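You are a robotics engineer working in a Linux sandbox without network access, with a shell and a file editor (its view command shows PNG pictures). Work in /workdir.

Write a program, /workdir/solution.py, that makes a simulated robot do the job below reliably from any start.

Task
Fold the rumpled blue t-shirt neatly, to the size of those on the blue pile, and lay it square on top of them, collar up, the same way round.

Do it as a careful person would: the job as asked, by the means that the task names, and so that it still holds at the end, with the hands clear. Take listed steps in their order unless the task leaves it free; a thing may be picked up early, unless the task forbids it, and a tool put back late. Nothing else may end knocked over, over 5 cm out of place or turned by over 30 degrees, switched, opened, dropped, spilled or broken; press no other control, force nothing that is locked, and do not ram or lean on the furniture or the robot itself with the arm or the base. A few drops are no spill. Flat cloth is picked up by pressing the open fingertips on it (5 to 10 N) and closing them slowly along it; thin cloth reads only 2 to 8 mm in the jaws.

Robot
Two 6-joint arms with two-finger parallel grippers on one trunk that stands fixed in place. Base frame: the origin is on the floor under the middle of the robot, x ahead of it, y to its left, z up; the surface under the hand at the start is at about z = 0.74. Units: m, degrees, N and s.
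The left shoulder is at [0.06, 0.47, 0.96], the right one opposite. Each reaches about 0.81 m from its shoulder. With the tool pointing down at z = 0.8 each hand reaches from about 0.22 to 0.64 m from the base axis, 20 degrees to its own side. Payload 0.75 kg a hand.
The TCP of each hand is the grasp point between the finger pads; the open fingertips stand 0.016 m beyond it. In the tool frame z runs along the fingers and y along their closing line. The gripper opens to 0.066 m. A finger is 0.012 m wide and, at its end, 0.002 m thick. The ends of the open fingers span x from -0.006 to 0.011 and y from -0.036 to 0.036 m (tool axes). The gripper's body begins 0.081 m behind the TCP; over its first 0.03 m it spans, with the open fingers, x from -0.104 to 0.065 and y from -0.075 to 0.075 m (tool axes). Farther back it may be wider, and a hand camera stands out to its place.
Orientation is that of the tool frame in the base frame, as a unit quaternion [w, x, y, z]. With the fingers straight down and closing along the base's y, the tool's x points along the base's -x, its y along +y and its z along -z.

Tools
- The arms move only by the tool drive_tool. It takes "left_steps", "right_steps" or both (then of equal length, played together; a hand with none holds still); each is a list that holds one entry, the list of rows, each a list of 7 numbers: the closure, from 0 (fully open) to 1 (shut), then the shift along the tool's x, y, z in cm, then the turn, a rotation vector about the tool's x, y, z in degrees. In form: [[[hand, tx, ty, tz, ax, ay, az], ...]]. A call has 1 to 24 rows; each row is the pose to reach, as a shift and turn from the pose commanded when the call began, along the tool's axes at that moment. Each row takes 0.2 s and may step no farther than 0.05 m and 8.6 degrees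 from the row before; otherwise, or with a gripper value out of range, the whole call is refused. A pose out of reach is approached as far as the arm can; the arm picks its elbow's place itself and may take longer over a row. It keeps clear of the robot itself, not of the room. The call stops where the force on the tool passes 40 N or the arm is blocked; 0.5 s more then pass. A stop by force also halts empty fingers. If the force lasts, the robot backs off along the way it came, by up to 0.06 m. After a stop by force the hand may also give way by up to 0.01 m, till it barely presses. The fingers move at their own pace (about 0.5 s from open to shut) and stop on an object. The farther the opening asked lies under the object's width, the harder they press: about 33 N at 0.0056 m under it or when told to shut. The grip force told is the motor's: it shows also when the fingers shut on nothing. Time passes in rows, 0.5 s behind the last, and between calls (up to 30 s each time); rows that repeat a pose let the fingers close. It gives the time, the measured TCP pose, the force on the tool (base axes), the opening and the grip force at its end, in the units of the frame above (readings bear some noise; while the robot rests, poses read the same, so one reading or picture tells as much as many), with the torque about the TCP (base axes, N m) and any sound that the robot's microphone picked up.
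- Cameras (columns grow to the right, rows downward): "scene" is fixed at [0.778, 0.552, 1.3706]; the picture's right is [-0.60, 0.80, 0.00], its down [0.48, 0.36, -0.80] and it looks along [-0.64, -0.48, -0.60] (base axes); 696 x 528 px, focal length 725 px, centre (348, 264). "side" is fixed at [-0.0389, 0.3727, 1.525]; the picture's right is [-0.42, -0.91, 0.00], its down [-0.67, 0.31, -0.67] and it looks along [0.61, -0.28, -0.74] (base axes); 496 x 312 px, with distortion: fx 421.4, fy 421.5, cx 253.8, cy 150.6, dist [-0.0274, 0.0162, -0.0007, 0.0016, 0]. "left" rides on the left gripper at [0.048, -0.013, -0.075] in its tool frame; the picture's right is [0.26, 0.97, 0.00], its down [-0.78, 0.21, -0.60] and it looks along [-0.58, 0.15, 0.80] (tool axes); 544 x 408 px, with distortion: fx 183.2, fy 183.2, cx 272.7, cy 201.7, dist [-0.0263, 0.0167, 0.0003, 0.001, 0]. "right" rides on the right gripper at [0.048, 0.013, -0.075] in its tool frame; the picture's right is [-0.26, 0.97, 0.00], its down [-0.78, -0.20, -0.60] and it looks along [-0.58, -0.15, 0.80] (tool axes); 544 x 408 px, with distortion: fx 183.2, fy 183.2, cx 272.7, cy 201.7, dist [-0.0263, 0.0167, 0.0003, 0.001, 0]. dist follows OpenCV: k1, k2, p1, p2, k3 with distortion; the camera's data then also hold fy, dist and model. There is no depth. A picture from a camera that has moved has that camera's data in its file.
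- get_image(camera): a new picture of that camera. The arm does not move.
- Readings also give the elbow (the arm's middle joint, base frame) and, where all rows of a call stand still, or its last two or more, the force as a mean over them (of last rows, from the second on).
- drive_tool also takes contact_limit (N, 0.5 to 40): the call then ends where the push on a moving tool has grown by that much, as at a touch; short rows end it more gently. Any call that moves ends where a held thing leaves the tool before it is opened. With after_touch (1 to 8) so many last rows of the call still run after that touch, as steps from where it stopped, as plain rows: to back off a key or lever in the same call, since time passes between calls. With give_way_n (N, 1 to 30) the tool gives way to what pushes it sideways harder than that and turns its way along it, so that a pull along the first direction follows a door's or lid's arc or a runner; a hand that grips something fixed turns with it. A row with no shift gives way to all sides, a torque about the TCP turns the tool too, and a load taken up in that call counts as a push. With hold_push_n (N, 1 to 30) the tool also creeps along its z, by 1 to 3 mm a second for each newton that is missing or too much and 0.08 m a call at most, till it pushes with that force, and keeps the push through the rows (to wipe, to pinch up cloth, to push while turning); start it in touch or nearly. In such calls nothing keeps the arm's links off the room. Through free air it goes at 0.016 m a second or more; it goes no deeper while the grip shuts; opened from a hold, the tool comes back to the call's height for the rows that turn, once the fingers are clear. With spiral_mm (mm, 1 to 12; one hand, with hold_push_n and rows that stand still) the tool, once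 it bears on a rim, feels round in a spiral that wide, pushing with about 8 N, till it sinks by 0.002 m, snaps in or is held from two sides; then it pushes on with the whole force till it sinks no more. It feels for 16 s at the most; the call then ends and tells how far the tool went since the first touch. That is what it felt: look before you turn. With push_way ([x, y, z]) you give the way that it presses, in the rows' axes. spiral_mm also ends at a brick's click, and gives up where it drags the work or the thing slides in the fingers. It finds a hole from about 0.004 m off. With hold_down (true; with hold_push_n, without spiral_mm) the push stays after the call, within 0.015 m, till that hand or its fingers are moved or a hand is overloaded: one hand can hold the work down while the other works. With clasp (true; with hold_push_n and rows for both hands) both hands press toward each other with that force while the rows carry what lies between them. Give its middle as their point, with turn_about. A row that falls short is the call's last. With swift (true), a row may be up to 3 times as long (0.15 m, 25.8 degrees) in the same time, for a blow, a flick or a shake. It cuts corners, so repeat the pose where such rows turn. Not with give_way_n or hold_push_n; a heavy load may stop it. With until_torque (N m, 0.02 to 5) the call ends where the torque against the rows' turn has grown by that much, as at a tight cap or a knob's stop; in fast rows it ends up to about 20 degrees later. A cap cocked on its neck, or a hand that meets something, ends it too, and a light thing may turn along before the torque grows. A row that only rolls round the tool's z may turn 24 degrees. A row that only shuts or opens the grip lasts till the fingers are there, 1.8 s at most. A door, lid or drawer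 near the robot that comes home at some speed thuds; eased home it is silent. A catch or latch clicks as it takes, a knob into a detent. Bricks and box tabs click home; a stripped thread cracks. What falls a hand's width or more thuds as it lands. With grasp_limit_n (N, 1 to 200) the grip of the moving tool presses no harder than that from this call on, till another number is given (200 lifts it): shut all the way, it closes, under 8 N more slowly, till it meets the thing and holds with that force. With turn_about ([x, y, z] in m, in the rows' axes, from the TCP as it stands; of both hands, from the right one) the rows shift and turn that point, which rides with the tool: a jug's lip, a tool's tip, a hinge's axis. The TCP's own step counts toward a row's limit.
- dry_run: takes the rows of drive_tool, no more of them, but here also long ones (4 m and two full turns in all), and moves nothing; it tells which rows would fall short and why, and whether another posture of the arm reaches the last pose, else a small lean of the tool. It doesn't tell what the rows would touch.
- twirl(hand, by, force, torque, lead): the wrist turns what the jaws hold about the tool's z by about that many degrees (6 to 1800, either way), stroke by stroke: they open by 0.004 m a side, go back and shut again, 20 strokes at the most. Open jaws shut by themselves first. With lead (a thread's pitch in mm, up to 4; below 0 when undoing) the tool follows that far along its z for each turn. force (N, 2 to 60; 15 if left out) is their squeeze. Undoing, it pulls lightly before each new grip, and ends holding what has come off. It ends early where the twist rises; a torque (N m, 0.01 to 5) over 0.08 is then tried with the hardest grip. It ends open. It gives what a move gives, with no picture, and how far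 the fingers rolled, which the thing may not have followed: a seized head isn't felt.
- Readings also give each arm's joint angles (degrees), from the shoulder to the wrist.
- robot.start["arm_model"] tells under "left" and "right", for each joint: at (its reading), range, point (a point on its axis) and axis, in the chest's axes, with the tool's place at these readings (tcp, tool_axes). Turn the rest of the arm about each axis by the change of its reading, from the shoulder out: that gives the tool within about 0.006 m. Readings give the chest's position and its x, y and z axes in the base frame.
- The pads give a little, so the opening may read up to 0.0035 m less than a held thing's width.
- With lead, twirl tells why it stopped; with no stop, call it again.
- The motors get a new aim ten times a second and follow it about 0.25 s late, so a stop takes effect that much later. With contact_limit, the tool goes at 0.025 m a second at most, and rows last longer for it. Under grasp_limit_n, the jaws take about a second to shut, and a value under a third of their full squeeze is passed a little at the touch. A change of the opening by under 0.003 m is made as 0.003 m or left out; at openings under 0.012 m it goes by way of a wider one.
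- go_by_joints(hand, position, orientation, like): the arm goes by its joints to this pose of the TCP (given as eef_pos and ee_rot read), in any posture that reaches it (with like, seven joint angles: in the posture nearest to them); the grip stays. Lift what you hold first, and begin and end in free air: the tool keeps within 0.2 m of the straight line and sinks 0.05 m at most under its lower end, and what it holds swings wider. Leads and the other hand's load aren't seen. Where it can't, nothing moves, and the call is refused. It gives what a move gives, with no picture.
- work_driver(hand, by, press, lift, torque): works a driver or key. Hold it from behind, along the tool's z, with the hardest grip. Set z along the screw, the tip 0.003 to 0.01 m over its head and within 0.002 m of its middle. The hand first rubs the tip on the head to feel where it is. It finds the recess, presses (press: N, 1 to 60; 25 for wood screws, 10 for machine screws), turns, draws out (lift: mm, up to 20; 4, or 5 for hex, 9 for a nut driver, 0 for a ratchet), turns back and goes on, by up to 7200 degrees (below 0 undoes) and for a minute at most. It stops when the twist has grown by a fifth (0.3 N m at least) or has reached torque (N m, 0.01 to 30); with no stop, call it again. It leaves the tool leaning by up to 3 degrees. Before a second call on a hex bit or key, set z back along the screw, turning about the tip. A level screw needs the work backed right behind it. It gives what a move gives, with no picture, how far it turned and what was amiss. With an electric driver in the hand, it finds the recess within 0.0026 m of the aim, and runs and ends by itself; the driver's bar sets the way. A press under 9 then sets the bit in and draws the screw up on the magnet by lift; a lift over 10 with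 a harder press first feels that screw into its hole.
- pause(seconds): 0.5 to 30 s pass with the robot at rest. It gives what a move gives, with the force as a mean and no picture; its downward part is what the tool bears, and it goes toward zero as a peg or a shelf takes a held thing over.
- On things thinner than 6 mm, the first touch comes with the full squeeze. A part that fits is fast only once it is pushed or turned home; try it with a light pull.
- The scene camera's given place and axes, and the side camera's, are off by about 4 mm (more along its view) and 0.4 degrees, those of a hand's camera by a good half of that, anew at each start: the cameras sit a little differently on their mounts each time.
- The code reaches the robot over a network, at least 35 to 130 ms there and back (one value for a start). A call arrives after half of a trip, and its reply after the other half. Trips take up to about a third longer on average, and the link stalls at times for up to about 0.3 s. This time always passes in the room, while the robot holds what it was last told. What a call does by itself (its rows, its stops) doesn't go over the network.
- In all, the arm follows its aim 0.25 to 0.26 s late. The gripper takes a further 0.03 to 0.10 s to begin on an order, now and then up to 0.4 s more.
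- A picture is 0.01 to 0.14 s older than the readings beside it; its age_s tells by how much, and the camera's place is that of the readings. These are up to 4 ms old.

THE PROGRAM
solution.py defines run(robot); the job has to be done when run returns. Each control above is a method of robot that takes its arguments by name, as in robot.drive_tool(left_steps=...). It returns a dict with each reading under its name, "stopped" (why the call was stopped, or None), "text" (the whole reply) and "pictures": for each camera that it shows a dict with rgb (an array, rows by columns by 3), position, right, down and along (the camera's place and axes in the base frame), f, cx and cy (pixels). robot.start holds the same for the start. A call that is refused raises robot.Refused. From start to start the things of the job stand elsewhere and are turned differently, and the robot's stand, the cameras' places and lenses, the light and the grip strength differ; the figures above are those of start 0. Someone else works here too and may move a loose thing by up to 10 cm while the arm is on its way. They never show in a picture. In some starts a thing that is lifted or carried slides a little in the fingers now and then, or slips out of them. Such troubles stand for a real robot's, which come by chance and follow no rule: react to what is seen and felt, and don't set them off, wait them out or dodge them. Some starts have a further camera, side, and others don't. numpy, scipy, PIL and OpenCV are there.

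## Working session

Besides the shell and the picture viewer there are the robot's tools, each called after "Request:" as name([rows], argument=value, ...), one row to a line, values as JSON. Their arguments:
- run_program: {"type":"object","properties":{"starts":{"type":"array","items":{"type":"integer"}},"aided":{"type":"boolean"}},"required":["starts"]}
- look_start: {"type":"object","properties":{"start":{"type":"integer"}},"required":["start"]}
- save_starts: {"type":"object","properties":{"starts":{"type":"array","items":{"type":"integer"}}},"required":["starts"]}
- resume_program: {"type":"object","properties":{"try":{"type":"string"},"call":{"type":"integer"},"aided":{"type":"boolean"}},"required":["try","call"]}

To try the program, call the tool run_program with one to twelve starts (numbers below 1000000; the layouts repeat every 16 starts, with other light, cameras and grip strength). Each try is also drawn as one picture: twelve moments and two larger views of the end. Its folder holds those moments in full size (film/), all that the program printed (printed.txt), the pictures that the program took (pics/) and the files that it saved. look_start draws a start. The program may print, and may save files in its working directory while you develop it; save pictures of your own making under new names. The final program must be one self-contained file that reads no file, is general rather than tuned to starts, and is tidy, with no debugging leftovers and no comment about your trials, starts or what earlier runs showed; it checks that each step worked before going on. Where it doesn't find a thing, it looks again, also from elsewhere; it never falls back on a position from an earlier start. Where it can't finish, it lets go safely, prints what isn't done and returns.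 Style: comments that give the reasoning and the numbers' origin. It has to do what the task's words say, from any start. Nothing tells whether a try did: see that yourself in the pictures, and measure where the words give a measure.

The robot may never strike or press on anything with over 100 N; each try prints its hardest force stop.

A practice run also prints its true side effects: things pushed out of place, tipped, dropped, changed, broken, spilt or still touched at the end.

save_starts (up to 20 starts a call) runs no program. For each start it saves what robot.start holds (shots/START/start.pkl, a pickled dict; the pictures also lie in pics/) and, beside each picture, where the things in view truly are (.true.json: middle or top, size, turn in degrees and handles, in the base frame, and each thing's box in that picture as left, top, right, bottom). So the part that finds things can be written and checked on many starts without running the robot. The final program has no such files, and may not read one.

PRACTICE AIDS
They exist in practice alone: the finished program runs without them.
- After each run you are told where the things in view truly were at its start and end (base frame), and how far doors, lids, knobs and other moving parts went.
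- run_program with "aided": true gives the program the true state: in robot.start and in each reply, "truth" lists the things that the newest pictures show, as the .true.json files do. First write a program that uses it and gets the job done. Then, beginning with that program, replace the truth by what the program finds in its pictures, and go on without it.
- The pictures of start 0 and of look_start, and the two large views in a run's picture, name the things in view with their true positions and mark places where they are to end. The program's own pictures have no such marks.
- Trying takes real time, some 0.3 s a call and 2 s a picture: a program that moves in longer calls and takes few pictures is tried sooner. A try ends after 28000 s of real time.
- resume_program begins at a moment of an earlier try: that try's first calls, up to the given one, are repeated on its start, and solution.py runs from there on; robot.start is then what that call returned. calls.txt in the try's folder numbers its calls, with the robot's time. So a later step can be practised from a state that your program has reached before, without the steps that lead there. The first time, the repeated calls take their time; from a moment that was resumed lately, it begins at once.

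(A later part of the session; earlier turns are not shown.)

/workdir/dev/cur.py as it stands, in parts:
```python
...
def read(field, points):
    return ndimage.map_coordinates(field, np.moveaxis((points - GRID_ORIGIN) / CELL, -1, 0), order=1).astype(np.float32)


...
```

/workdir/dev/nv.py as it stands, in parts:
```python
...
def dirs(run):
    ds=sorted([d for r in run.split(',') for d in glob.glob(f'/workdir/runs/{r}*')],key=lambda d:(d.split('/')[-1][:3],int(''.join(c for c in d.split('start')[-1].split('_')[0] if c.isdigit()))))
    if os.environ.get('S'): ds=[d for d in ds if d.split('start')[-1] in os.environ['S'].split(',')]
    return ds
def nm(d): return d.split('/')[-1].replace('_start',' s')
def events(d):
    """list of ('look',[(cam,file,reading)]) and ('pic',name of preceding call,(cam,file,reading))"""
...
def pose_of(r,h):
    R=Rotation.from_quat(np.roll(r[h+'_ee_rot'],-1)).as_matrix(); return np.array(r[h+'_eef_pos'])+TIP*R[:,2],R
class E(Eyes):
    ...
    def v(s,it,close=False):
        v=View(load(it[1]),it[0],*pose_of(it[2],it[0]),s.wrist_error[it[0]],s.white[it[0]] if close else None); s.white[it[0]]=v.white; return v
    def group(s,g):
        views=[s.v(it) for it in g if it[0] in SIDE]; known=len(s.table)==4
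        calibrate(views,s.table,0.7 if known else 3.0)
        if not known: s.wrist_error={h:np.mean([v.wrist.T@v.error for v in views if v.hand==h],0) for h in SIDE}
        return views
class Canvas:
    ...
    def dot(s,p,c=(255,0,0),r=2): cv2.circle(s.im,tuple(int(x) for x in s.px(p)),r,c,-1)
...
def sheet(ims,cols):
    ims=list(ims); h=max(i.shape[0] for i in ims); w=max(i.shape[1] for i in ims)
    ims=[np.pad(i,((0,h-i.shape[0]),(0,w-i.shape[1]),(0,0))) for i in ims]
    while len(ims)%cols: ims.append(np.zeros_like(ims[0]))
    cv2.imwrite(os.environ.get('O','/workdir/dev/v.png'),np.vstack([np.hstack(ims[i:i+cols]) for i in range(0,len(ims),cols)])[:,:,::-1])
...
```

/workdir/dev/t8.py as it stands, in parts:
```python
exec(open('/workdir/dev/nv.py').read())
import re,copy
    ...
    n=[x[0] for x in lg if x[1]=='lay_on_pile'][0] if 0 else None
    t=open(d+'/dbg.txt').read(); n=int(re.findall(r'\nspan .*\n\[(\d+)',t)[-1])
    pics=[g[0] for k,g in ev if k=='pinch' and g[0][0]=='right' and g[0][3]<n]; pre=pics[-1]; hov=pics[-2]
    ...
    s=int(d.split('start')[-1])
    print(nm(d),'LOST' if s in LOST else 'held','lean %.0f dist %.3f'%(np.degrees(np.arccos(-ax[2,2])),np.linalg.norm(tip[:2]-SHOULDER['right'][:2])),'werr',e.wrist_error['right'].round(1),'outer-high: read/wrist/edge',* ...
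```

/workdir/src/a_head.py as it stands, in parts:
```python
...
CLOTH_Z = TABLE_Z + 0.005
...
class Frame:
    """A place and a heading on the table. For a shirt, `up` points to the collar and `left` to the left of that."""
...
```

View /workdir/dev/v.png

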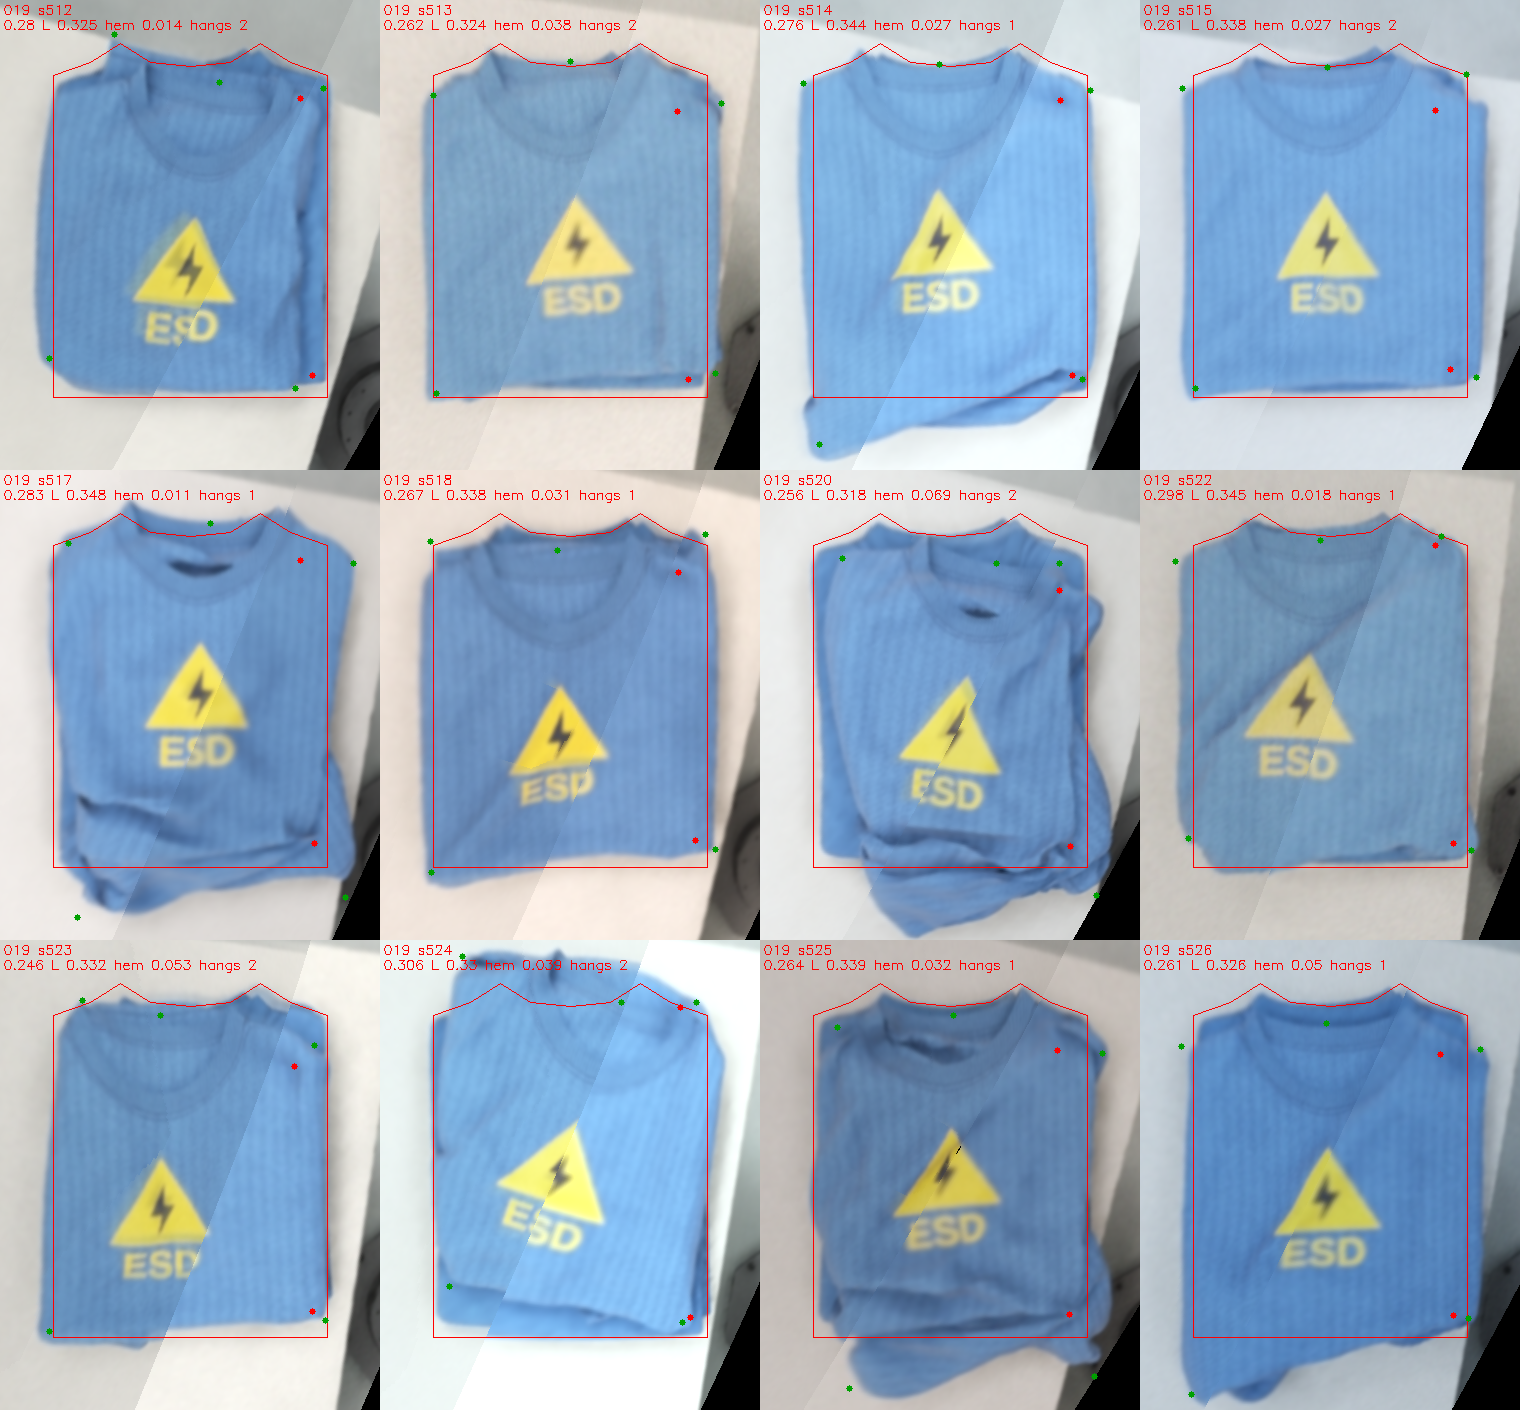

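View /workdir/dev/v2.png

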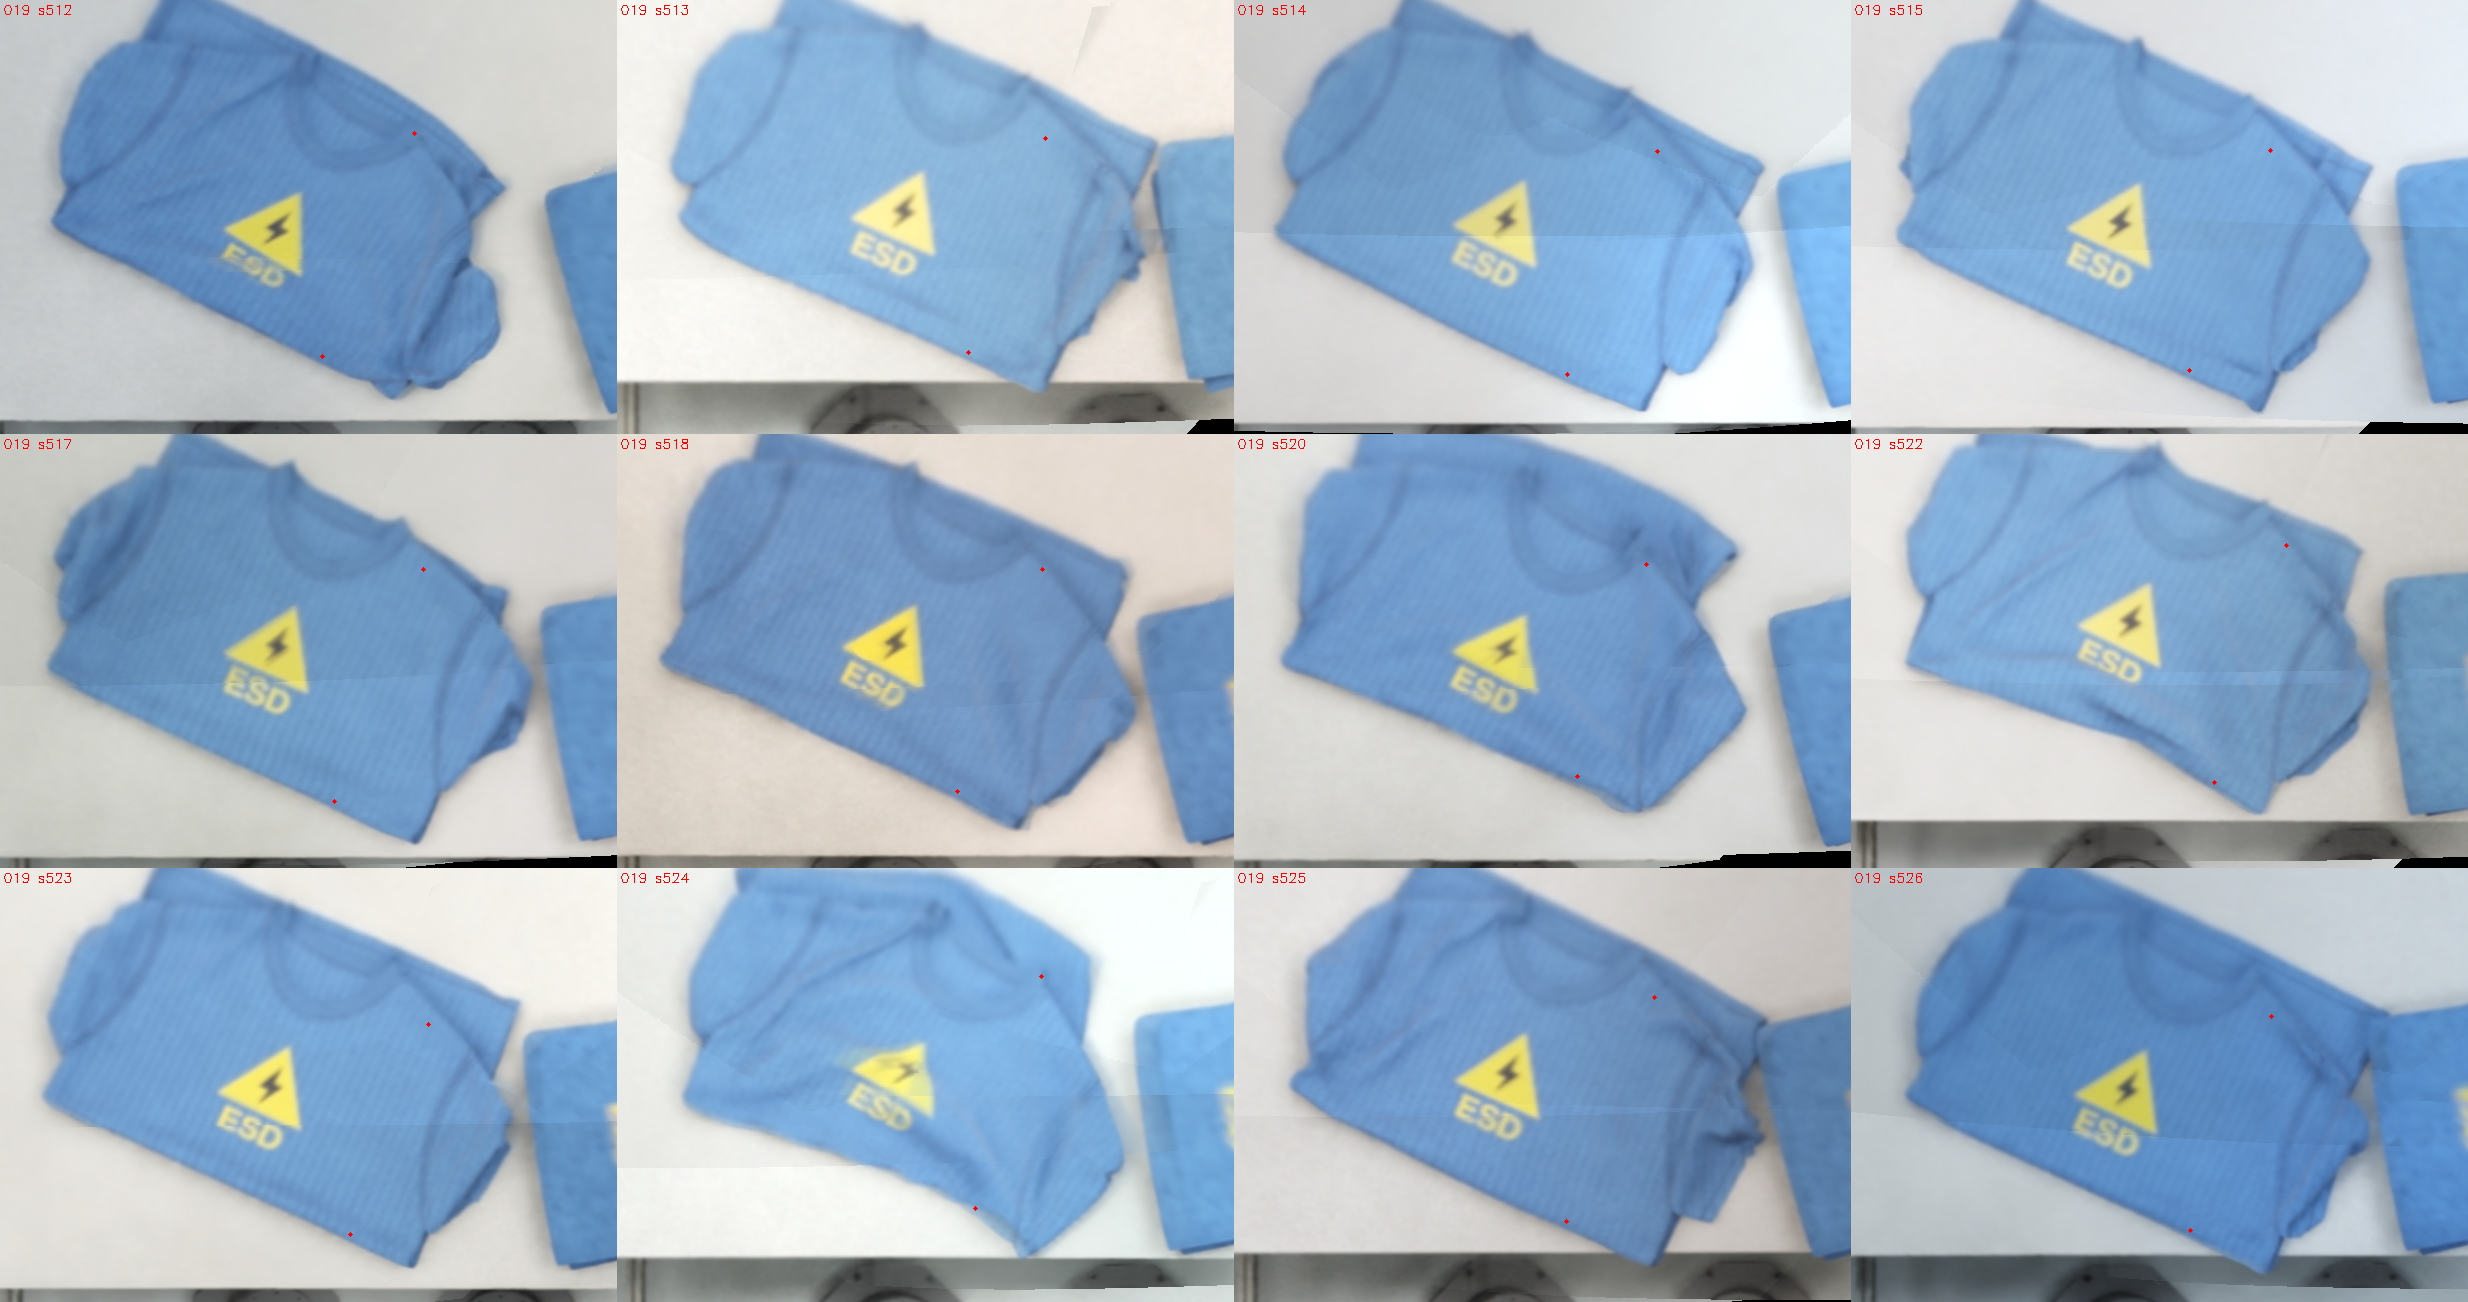

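```bash
cd /workdir; cat > dev/cu.py <<'EOF'
exec(open('/workdir/dev/nv.py').read())
import re
# close-up (0.035) of the right hand before the lay pinch, from above
ims=[]
for d in dirs(sys.argv[1]):
    ev=events(d); e=E(); L=[g for k,g in ev if k=='look' and g]; e.group(L[0])
    t=open(d+'/dbg.txt').read(); m=re.search(r'\nspan .*\n\[(\d+)',t)
    if not m: continue
    n=int(m.group(1)); before=[g for g in L if g[0][3]<n][-1]; V=e.group(before)
    its=[it for k,g in ev if k=='pinch' for it in g if it[0]=='right' and before[-1][3]<it[3]<n]
    p=np.array(re.findall(r'pinch right \[ *(\S+) +(\S+) *\]',t)[-1],float)
    f=Frame(p,-25); row=[]
    for vs in (V,[e.v(its[0],True)],[e.v(its[1],True)]):
        cv=Canvas(vs,CLOTH_Z,f,(-0.09,0.09),(-0.09,0.09),0.0007); cv.dot(p); row.append(cv.im)
    tip,R=pose_of(its[1][2],'right'); w=its[1][2]['right_gripper_width']
    for s in (1,-1): cv.dot(tip+s*w/2*R[:,1],(0,255,0))
    im=np.hstack(row).copy(); cv2.putText(im,nm(d),(3,14),0,0.5,(255,0,0),1); ims.append(im)
sheet(ims,int(sys.argv[2]))
EOF
python dev/cu.py 019 2
```

```text
(no output)
```

View /workdir/dev/v.png

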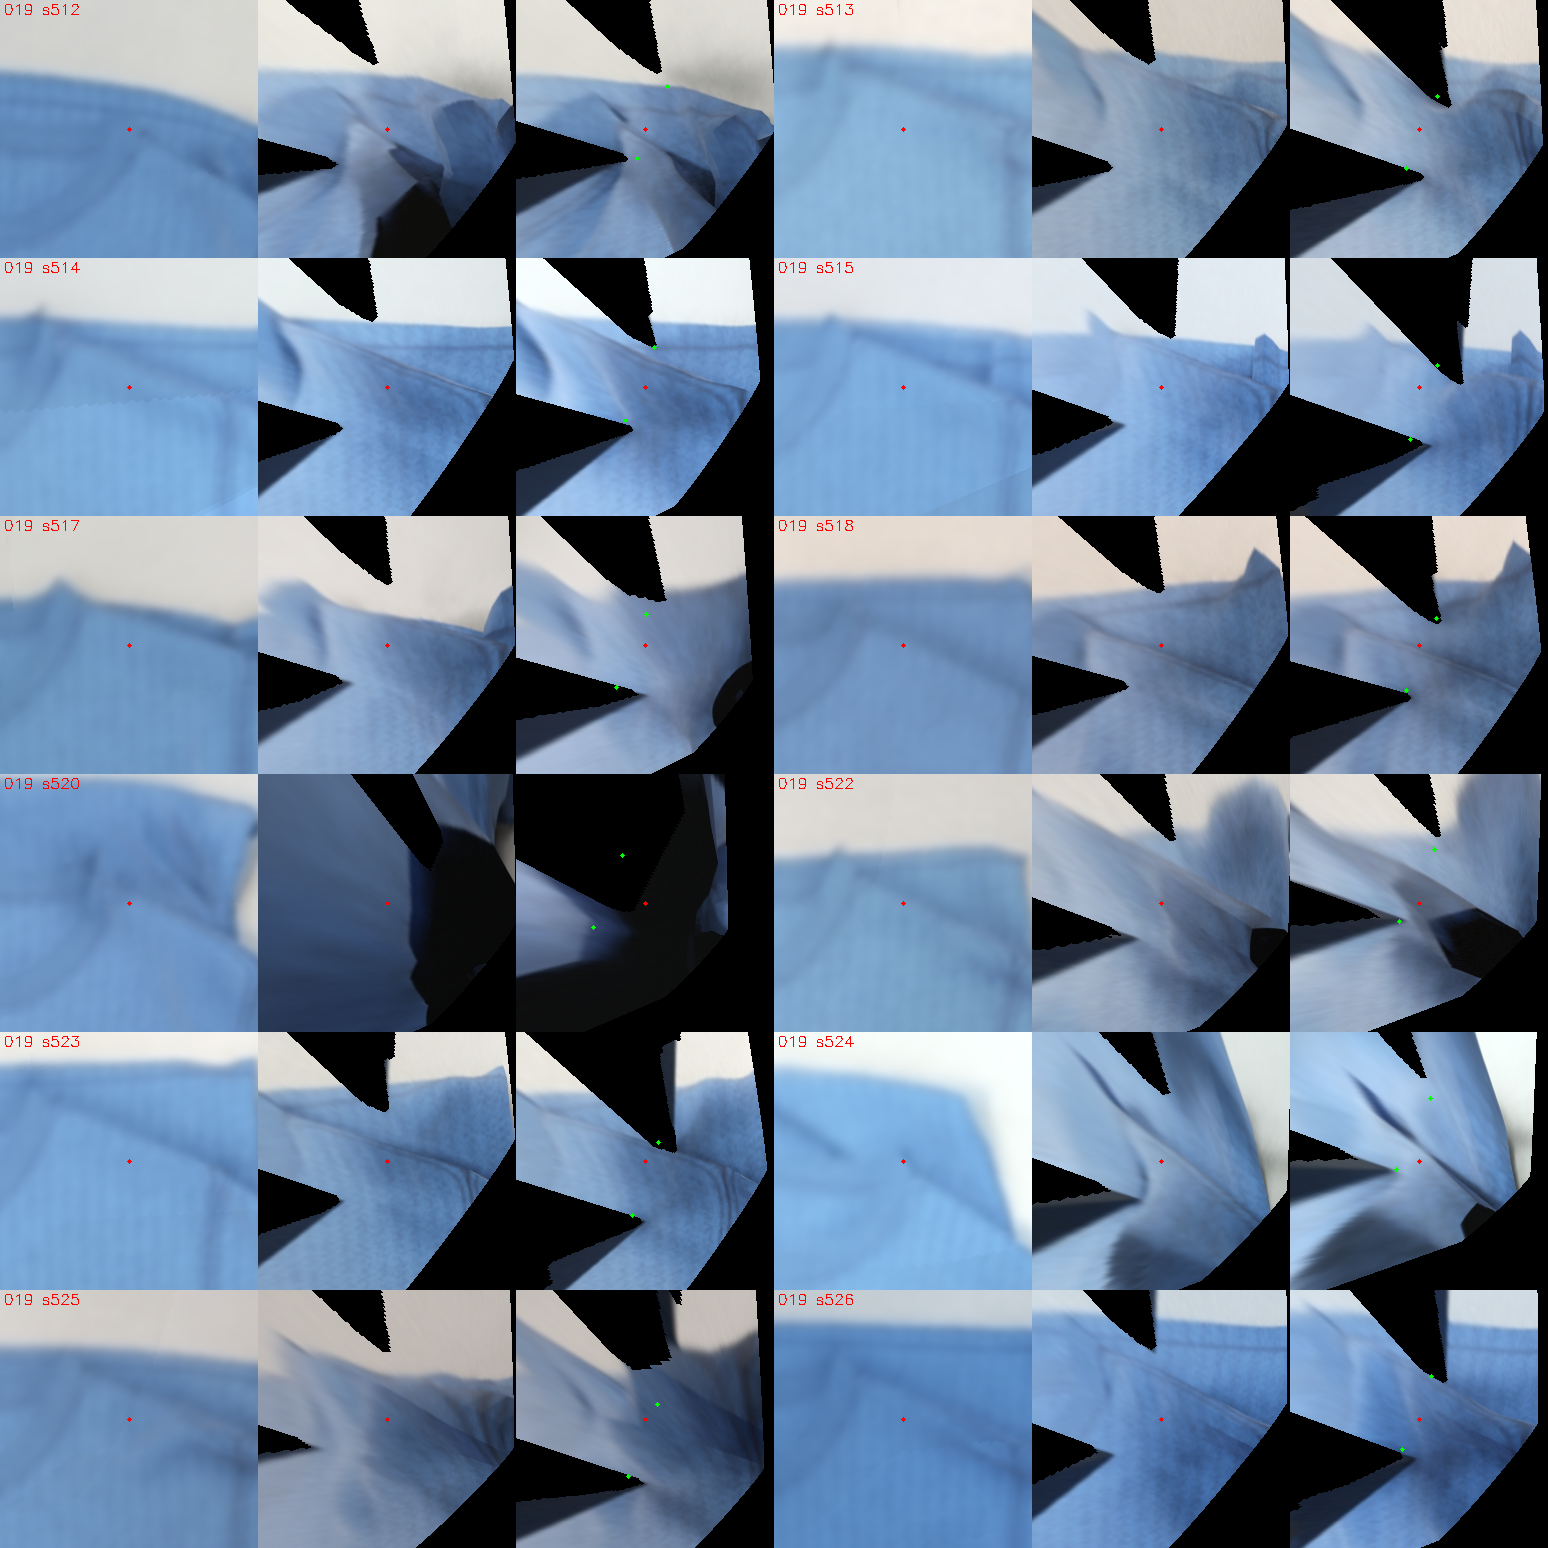

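```bash
cd /workdir; for d in runs/019_start5*; do echo $d; grep -E "^(pack foot|foot |pinch|span|pile )" $d/dbg.txt | tail -n +4 | cut -c1-230 | awk '/^pile/{p=$0;next} /^pack/{pk=$0;next} /^foot/{print "   " pk; print "   " $0; next} /^pinch/{a=b;b=$0;next} /^span/{print "   " pk; print "   " p; print "   " a; print "   " $0}'; done
```

```text
runs/019_start512
   pack foot [0.305 0.248] 2.0 0.8220447 print [0.322 0.003] collar [0.322 0.003] 0.0 skew 0.305 misfit mm 12.0 hem 0.007 foot [0.008, 0.001, -0.001, 0.002, 0.005]
   foot {'left': 0.008, 'right': 0.008} {'left': array([0.314, 0.458]), 'right': array([0.326, 0.038])}
   pack foot [0.367 0.249] -24.5 0.91157186 print [0.332 0.01 ] collar [0.332 0.034] 6.875 skew 6.347 misfit mm 2.145 hem 0.02 foot [-0.002, -0.001, 0.001, 0.001, -0.004]
   foot {'left': 0.008, 'right': 0.050931549618880245} {'left': array([0.46 , 0.438]), 'right': array([0.322, 0.039])}
   pack foot [0.368 0.241] -26.5 0.8614608 print [0.321 0.   ] collar [0.325 0.024] 6.875 skew 5.563 misfit mm 3.096 hem 0.014 foot [0.0, 0.002, -0.0, -0.0, -0.001]
   pile [ 0.435 -0.335] -73.159 score 0.86114436
   pinch right [0.591 0.023] shift [-0.   -0.01] agree 0.93045944
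   span 0.28 L 0.325 hem 0.014 hangs 2
runs/019_start513
   pack foot [0.334 0.191] 1.0 0.92469305 print [ 0.344 -0.006] collar [0.336 0.015] 6.875 skew 4.717 misfit mm 8.214 hem -0.029 foot [0.004, 0.0, -0.002, -0.0, 0.004]
   foot {'left': 0.008, 'right': 0.008} {'left': array([0.342, 0.401]), 'right': array([ 0.35 , -0.019])}
   pack foot [0.376 0.23 ] -26.0 0.9142502 print [0.338 0.004] collar [0.352 0.01 ] 0.859 skew 1.283 misfit mm 1.87 hem -0.001 foot [-0.001, -0.001, 0.001, -0.002, -0.002]
   foot {'left': 0.02095584222855368, 'right': 0.030907942785304066} {'left': array([0.486, 0.41 ]), 'right': array([0.311, 0.029])}
   pack foot [0.378 0.233] -24.0 0.91057354 print [ 0.324 -0.003] collar [ 0.324 -0.003] 0.0 skew -0.244 misfit mm 2.081 hem 0.038 foot [0.003, -0.002, 0.001, 0.001, -0.001]
   pile [ 0.453 -0.317] -81.307 score 0.80756915
   pinch right [0.585 0.006] shift [-0.004 -0.   ] agree 0.9589487
   span 0.262 L 0.324 hem 0.038 hangs 2
runs/019_start514
   pack foot [0.301 0.24 ] 0.5 0.87359625 print [ 0.336 -0.002] collar [ 0.336 -0.002] 0.0 skew -0.171 misfit mm 12.0 hem -0.021 foot [0.009, -0.0, -0.003, 0.002, 0.007]
   foot {'left': 0.008, 'right': 0.008} {'left': array([0.316, 0.45 ]), 'right': array([0.318, 0.03 ])}
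   pack foot [0.357 0.253] -26.0 0.9330693 print [0.342 0.004] collar [ 0.344 -0.005] -2.578 skew -1.706 misfit mm 2.006 hem 0.027 foot [0.001, -0.0, -0.002, -0.0, 0.004]
   pile [ 0.438 -0.33 ] -76.224 score 0.872591
   pinch right [0.569 0.012] shift [0.002 0.002] agree 0.99828804
   span 0.276 L 0.344 hem 0.027 hangs 1
runs/019_start515
   pack foot [0.294 0.247] -1.0 0.87948793 print [0.33  0.001] collar [0.33  0.001] 0.0 skew 0.113 misfit mm 12.0 hem -0.008 foot [0.006, 0.002, -0.006, 0.0, 0.006]
   foot {'left': 0.008, 'right': 0.008} {'left': array([0.312, 0.457]), 'right': array([0.304, 0.037])}
   pack foot [0.356 0.253] -27.0 0.95171255 print [0.346 0.009] collar [0.352 0.012] 0.859 skew 1.387 misfit mm 2.097 hem 0.007 foot [0.0, -0.0, 0.001, -0.001, 0.0]
   foot {'left': 0.019383537845542087, 'right': 0.029150944272229973} {'left': array([0.468, 0.431]), 'right': array([0.287, 0.052])}
   pack foot [0.356 0.247] -24.5 0.9358685 print [0.336 0.008] collar [ 0.338 -0.001] -2.578 skew -1.408 misfit mm 1.605 hem 0.027 foot [0.003, -0.001, -0.0, 0.001, 0.003]
   pile [ 0.43  -0.322] -81.181 score 0.856795
   pinch right [0.57  0.017] shift [-0.01   0.002] agree 0.9847483
   span 0.261 L 0.338 hem 0.027 hangs 2
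runs/019_start517
   pack foot [0.286 0.253] 0.0 0.88454026 print [ 0.334 -0.003] collar [ 0.334 -0.009] -1.719 skew -1.618 misfit mm 3.835 hem 0.01 foot [0.008, 0.0, -0.002, 0.0, 0.002]
   foot {'left': 0.008, 'right': 0.008} {'left': array([0.302, 0.463]), 'right': array([0.296, 0.043])}
   pack foot [0.359 0.244] -25.0 0.96044177 print [0.346 0.007] collar [0.348 0.007] 0.0 skew 0.535 misfit mm 2.085 hem 0.011 foot [-0.001, -0.002, -0.001, -0.0, -0.001]
   pile [ 0.429 -0.322] -79.724 score 0.87387913
   pinch right [0.588 0.012] shift [-0.002  0.01 ] agree 0.9860228
   span 0.283 L 0.348 hem 0.011 hangs 1
runs/019_start518
   pack foot [0.314 0.23 ] 3.0 0.82206225 print [0.33  0.011] collar [0.33  0.011] 0.0 skew 0.958 misfit mm 12.0 hem -0.012 foot [0.001, -0.002, 0.006, -0.001, -0.0]
   foot {'left': 0.008, 'right': 0.008} {'left': array([0.312, 0.44 ]), 'right': array([0.332, 0.02 ])}
   pack foot [0.374 0.245] -25.0 0.8997063 print [0.338 0.001] collar [ 0.338 -0.002] -0.859 skew -0.615 misfit mm 1.708 hem 0.031 foot [-0.004, 0.002, -0.0, 0.001, -0.005]
   pile [ 0.432 -0.301] -76.507 score 0.87982523
   pinch right [0.588 0.01 ] shift [-0.008 -0.   ] agree 0.9797885
   span 0.267 L 0.338 hem 0.031 hangs 1
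runs/019_start520
   pack foot [0.307 0.236] 2.0 0.8249201 print [0.315 0.019] collar [0.329 0.043] 6.875 skew 7.17 misfit mm 10.424 hem -0.019 foot [0.002, -0.002, 0.001, -0.001, 0.006]
   foot {'left': 0.008, 'right': 0.008} {'left': array([0.31 , 0.446]), 'right': array([0.328, 0.026])}
   pack foot [0.364 0.246] -23.5 0.9051973 print [0.34  0.015] collar [0.34  0.033] 5.157 skew 5.372 misfit mm 2.838 hem 0.018 foot [-0.004, 0.002, -0.001, 0.001, -0.003]
   foot {'left': 0.008, 'right': 0.03993301456487258} {'left': array([0.451, 0.437]), 'right': array([0.315, 0.039])}
   pack foot [0.382 0.234] -22.5 0.90921664 print [0.32  0.008] collar [0.318 0.008] 0.0 skew 0.734 misfit mm 3.678 hem 0.069 foot [-0.003, 0.001, 0.0, 0.001, -0.007]
   pile [ 0.434 -0.322] -75.637 score 0.85346675
   pinch right [0.594 0.026] shift [0.022 0.03 ] agree 0.87474144
   span 0.256 L 0.318 hem 0.069 hangs 2
runs/019_start522
   pack foot [0.33  0.182] 2.5 0.7972949 print [0.313 0.023] collar [0.327 0.047] 6.875 skew 7.553 misfit mm 9.133 hem -0.005 foot [-0.001, -0.0, 0.008, -0.002, -0.005]
   foot {'left': 0.008, 'right': 0.008} {'left': array([0.328, 0.392]), 'right': array([ 0.342, -0.028])}
   pack foot [0.389 0.226] -21.0 0.7936575 print [0.345 0.016] collar [ 0.345 -0.011] -3.438 skew -2.666 misfit mm 2.313 hem 0.018 foot [-0.004, -0.001, 0.007, -0.008, -0.02]
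   pile [ 0.448 -0.307] -83.137 score 0.8727124
   pinch right [ 0.617 -0.002] shift [ 0.008 -0.006] agree 0.73451614
   span 0.298 L 0.345 hem 0.018 hangs 1
runs/019_start523
   pack foot [0.29  0.245] 1.0 0.8910895 print [0.35  0.007] collar [0.336 0.007] 0.0 skew 0.563 misfit mm 3.712 hem 0.007 foot [0.011, 0.002, -0.002, 0.001, 0.006]
   foot {'left': 0.008, 'right': 0.008} {'left': array([0.306, 0.455]), 'right': array([0.308, 0.035])}
   pack foot [0.362 0.254] -25.0 0.9518715 print [0.348 0.009] collar [0.352 0.012] 0.0 skew 0.936 misfit mm 1.776 hem 0.002 foot [0.001, 0.002, -0.002, -0.002, 0.002]
   foot {'left': 0.020582948129889922, 'right': 0.02636158555759832} {'left': array([0.47 , 0.435]), 'right': array([0.299, 0.052])}
   pack foot [0.369 0.248] -24.5 0.9379638 print [0.33  0.002] collar [ 0.332 -0.019] -6.016 skew -4.669 misfit mm 0.761 hem 0.053 foot [-0.001, 0.002, 0.001, 0.001, -0.0]
   pile [ 0.432 -0.297] -81.29 score 0.8774708
   pinch right [0.563 0.007] shift [-0.012  0.006] agree 0.99279946
   span 0.246 L 0.332 hem 0.053 hangs 2
runs/019_start524
   pack foot [0.332 0.172] 4.5 0.76791805 print [0.301 0.025] collar [0.301 0.025] 0.0 skew 2.423 misfit mm 12.0 hem 0.012 foot [-0.0, 0.0, 0.004, -0.007, -0.011]
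   foot {'left': 0.008, 'right': 0.008} {'left': array([0.324, 0.382]), 'right': array([ 0.346, -0.037])}
   pack foot [0.382 0.224] -23.0 0.7626807 print [0.356 0.016] collar [ 0.358 -0.011] 3.438 skew 0.839 misfit mm 4.085 hem 0.003 foot [-0.007, -0.006, 0.008, -0.003, 0.004]
   foot {'left': 0.008, 'right': 0.008} {'left': array([0.465, 0.417]), 'right': array([0.311, 0.026])}
   pack foot [0.387 0.21 ] -20.0 0.78783816 print [0.33  0.012] collar [0.33  0.012] 0.0 skew 1.068 misfit mm 6.98 hem 0.039 foot [-0.008, -0.001, 0.006, -0.013, -0.02]
   pile [ 0.453 -0.294] -80.29 score 0.8369151
   pinch right [0.62  0.011] shift [ 0.016 -0.008] agree 0.8434992
   span 0.306 L 0.33 hem 0.039 hangs 2
runs/019_start525
   pack foot [0.326 0.21 ] -1.5 0.82344776 print [0.332 0.004] collar [ 0.332 -0.017] -6.016 skew -4.435 misfit mm 5.912 hem 0.023 foot [0.008, 0.0, -0.004, 0.005, 0.013]
   foot {'left': 0.008, 'right': 0.008} {'left': array([0.348, 0.419]), 'right': array([ 0.342, -0.001])}
   pack foot [0.372 0.237] -25.5 0.9351393 print [0.339 0.016] collar [0.339 0.016] 0.0 skew 1.375 misfit mm 1.465 hem 0.032 foot [0.005, 0.001, -0.002, 0.001, 0.0]
   pile [ 0.459 -0.307] -74.594 score 0.8373763
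   pinch right [0.595 0.016] shift [-0.014  0.008] agree 0.87589407
   span 0.264 L 0.339 hem 0.032 hangs 1
runs/019_start526
   pack foot [0.331 0.211] -0.5 0.8160759 print [ 0.317 -0.008] collar [ 0.317 -0.008] 0.0 skew -0.756 misfit mm 12.0 hem 0.01 foot [0.011, 0.002, -0.003, 0.002, 0.007]
   foot {'left': 0.008, 'right': 0.008} {'left': array([0.352, 0.42 ]), 'right': array([0.344, 0.001])}
   pack foot [0.363 0.237] -25.0 0.92004806 print [0.33  0.008] collar [0.326 0.008] 0.0 skew 0.703 misfit mm 1.129 hem 0.05 foot [0.003, -0.0, 0.0, 0.002, -0.002]
   pile [ 0.453 -0.294] -79.659 score 0.81772053
   pinch right [0.573 0.016] shift [ 0.002 -0.002] agree 0.99884355
   span 0.261 L 0.326 hem 0.05 hangs 1
```

```bash
cd /workdir; grep -A3 -E "hang_by_foot" runs/019_start524/dbg.txt | grep -v "^--" | cut -c1-150 | head -70
```

```text
[126 hang_by_foot t=204.1 real=1257]  
    l [0.312 0.38  0.805] off [-10.   3.   1.] F[-0.  0. -8.] w0.0023 
    r [ 0.352 -0.045  0.785] off [ -7.  -9. -18.] F[-2. -2. -6.] w0.0016 
[127 hang_by_foot t=204.9 real=1271] go_by_joints 
    l [0.318 0.378 0.803] off [-3.  1. -1.] F[-3.  1.  3.] w0.0023 
    r [ 0.352 -0.045  0.785] off [ -7.  -9. -18.] F[-1. -2. -6.] w0.0016 
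[128 hang_by_foot t=205.8 real=1299] go_by_joints 
    l [0.318 0.378 0.803] off [-3.  1. -1.] F[-4.  1.  5.] w0.0023 
    r [ 0.354 -0.042  0.785] off [ -5.  -6. -18.] F[ 3.  5. -1.] w0.0016 
[129 hang_by_foot t=210.5 real=1382]  
    l [0.809 0.266 1.14 ] off [  2.  -0. -20.] F[-21.   6.  -5.] w0.0025 
    r [ 0.63  -0.113  1.146] off [ -2.   3. -14.] F[-18. -10.  -9.] w0.0013 
[131 hang_by_foot t=211.8 real=1396]  
    l [0.811 0.262 1.091] off [  1.  -3. -14.] F[-17.   5.  -3.] w0.0025 
    r [ 0.631 -0.114  1.094] off [ -1.   2. -11.] F[-16. -10.  -9.] w0.0013 
[132 hang_by_foot t=213.2 real=1414]  
    l [0.762 0.288 1.017] off [  3.  -4. -47.] F[-3. -0. -6.] w0.0023 
    r [ 0.585 -0.095  1.054] off [ 2. -1. -7.] F[-6. -5. -2.] w0.0013 
[133 hang_by_foot t=215.6 real=1447]  
    l [0.615 0.356 0.947] off [-2. -2. -8.] F[-14.   2.  -4.] w0.0022 
    r [ 0.44  -0.029  0.913] off [-0. -3. -9.] F[-15. -18.  -5.] w0.0013 
[134 hang_by_foot t=218.0 real=1480]  
    l [0.48  0.418 0.782] off [ -5.  -1. -16.] F[12. -2. -5.] w0.0023 
    r [0.307 0.035 0.795] off [ 1. -4. -4.] F[-2. -6.  2.] w0.0013 
[135 hang_by_foot t=219.0 real=1492]  
    l [0.473 0.423 0.768] off [-3. -1. -8.] F[ 8. -2. -1.] w0.0023 
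    r [0.294 0.043 0.762] off [ 2. -3. -3.] F[2. 2. 4.] w0.0013 
[136 release t=220.9 real=1511]  
[160 hang_by_foot t=257.3 real=1880]  
    l [0.461 0.419 0.795] off [-11.   1.  -7.] F[-2.  1. -7.] w0.0021 
    r [0.315 0.017 0.783] off [ -7.  -9. -20.] F[-1. -2. -5.] w0.0023 
[161 hang_by_foot t=258.1 real=1892] go_by_joints 
    l [0.466 0.418 0.795] off [-6.  0. -7.] F[-4. -0.  1.] w0.0021 
    r [0.316 0.017 0.784] off [ -7.  -9. -19.] F[-1. -2. -6.] w0.0023 
[162 hang_by_foot t=258.9 real=1903] go_by_joints 
    l [0.467 0.418 0.795] off [-6.  0. -7.] F[-4. -1.  0.] w0.0021 
    r [0.318 0.021 0.784] off [ -4.  -5. -19.] F[ 5. 10.  0.] w0.0023 
[163 hang_by_foot t=263.4 real=1963]  
    l [0.81  0.268 1.14 ] off [  2.  -1. -19.] F[-21.  10.  -5.] w0.0022 
    r [ 0.63  -0.116  1.15 ] off [ -1.   2. -10.] F[-10.  -5.  -5.] w0.0022 
[165 hang_by_foot t=264.7 real=1979]  
    l [0.811 0.264 1.094] off [ -0.  -3. -11.] F[-6.  1.  0.] w0.0022 
    r [ 0.631 -0.116  1.1  ] off [-0.  2. -5.] F[2. 2. 4.] w0.0022 
[166 hang_by_foot t=266.1 real=1996]  
    l [0.763 0.29  1.013] off [  2.  -4. -47.] F[-1.  0. -6.] w0.0021 
    r [ 0.582 -0.098  1.046] off [ 1. -1. -9.] F[-6. -4. -2.] w0.0022 
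[167 hang_by_foot t=268.5 real=2029]  
    l [0.617 0.358 0.947] off [-2. -2. -8.] F[-22.   4.  -6.] w0.0021 
    r [ 0.441 -0.033  0.916] off [ 1. -4. -9.] F[-12. -15.  -4.] w0.0022 
[168 hang_by_foot t=270.9 real=2065]  
    l [0.48  0.42  0.782] off [ -7.  -1. -16.] F[12. -2. -5.] w0.0021 
    r [0.306 0.034 0.794] off [ 2. -4. -5.] F[-1. -3.  3.] w0.0022 
[169 hang_by_foot t=271.9 real=2080]  
    l [0.475 0.426 0.77 ] off [-3. -1. -6.] F[ 6. -1.  1.] w0.0021 
    r [0.292 0.041 0.762] off [ 2. -3. -3.] F[2. 4. 4.] w0.0023 
[170 release t=273.7 real=2098]  
```

```bash
cd /workdir; cat dev/fh.py; S=512,520,522,524,514,518 python dev/fh.py 019 scene 3; S=512,520,522,524,514,518 A=1 O=/workdir/dev/v2.png python dev/t7.py 019 4 | cut -c1-60 | head -30
```

```text
exec(open('/workdir/dev/nv.py').read())
ims=[]
for d in dirs(sys.argv[1]):
    its=[it for k,g in events(d) if k=='hang_by_foot' for it in g if it[0]==sys.argv[2]]
    for it in its[:int(os.environ.get('N',1))]:
        im=load(it[1])['rgb'].copy(); im=cv2.resize(im,None,fx=0.75,fy=0.75,interpolation=cv2.INTER_AREA); cv2.putText(im,nm(d),(3,14),0,0.5,(255,0,0),1); ims.append(im)
sheet(ims,int(sys.argv[3]))
019 s512
   2.0 0.823 print [0.322 0.003] collar [0.322 0.003] 0.0 sk
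   2.0 0.821 print [ 0.323 -0.006] collar [0.337 0.012] 5.15
   -24.5 0.912 print [0.332 0.01 ] collar [0.332 0.034] 6.87
   -26.5 0.861 print [0.321 0.   ] collar [0.325 0.024] 6.87
019 s514
   0.5 0.873 print [ 0.336 -0.   ] collar [ 0.336 -0.   ] 0.
   0.5 0.875 print [ 0.336 -0.002] collar [ 0.336 -0.002] 0.
   -26.0 0.933 print [0.342 0.004] collar [ 0.344 -0.005] -2
019 s518
   3.0 0.822 print [0.33  0.012] collar [0.33  0.012] 0.0 sk
   3.0 0.818 print [0.33  0.013] collar [0.33  0.013] 0.0 sk
   -25.0 0.9 print [0.338 0.001] collar [ 0.338 -0.002] -0.8
019 s520
   2.0 0.827 print [0.315 0.019] collar [0.329 0.043] 6.875 
   2.0 0.823 print [0.315 0.019] collar [0.329 0.043] 6.875 
   -23.5 0.905 print [0.34  0.015] collar [0.34  0.033] 5.15
   -22.5 0.909 print [0.32  0.008] collar [0.318 0.008] 0.0 
019 s522
   2.5 0.798 print [0.313 0.022] collar [0.327 0.046] 6.875 
   2.5 0.794 print [0.313 0.023] collar [0.327 0.047] 6.875 
   -21.0 0.794 print [0.345 0.016] collar [ 0.345 -0.011] -3
019 s524
   4.5 0.773 print [0.305 0.027] collar [0.305 0.027] 0.0 sk
   4.0 0.769 print [0.303 0.028] collar [0.303 0.028] 0.0 sk
   -23.0 0.763 print [0.356 0.016] collar [ 0.358 -0.011] 3.
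   -20.0 0.788 print [0.33  0.012] collar [0.33  0.012] 0.0 
```

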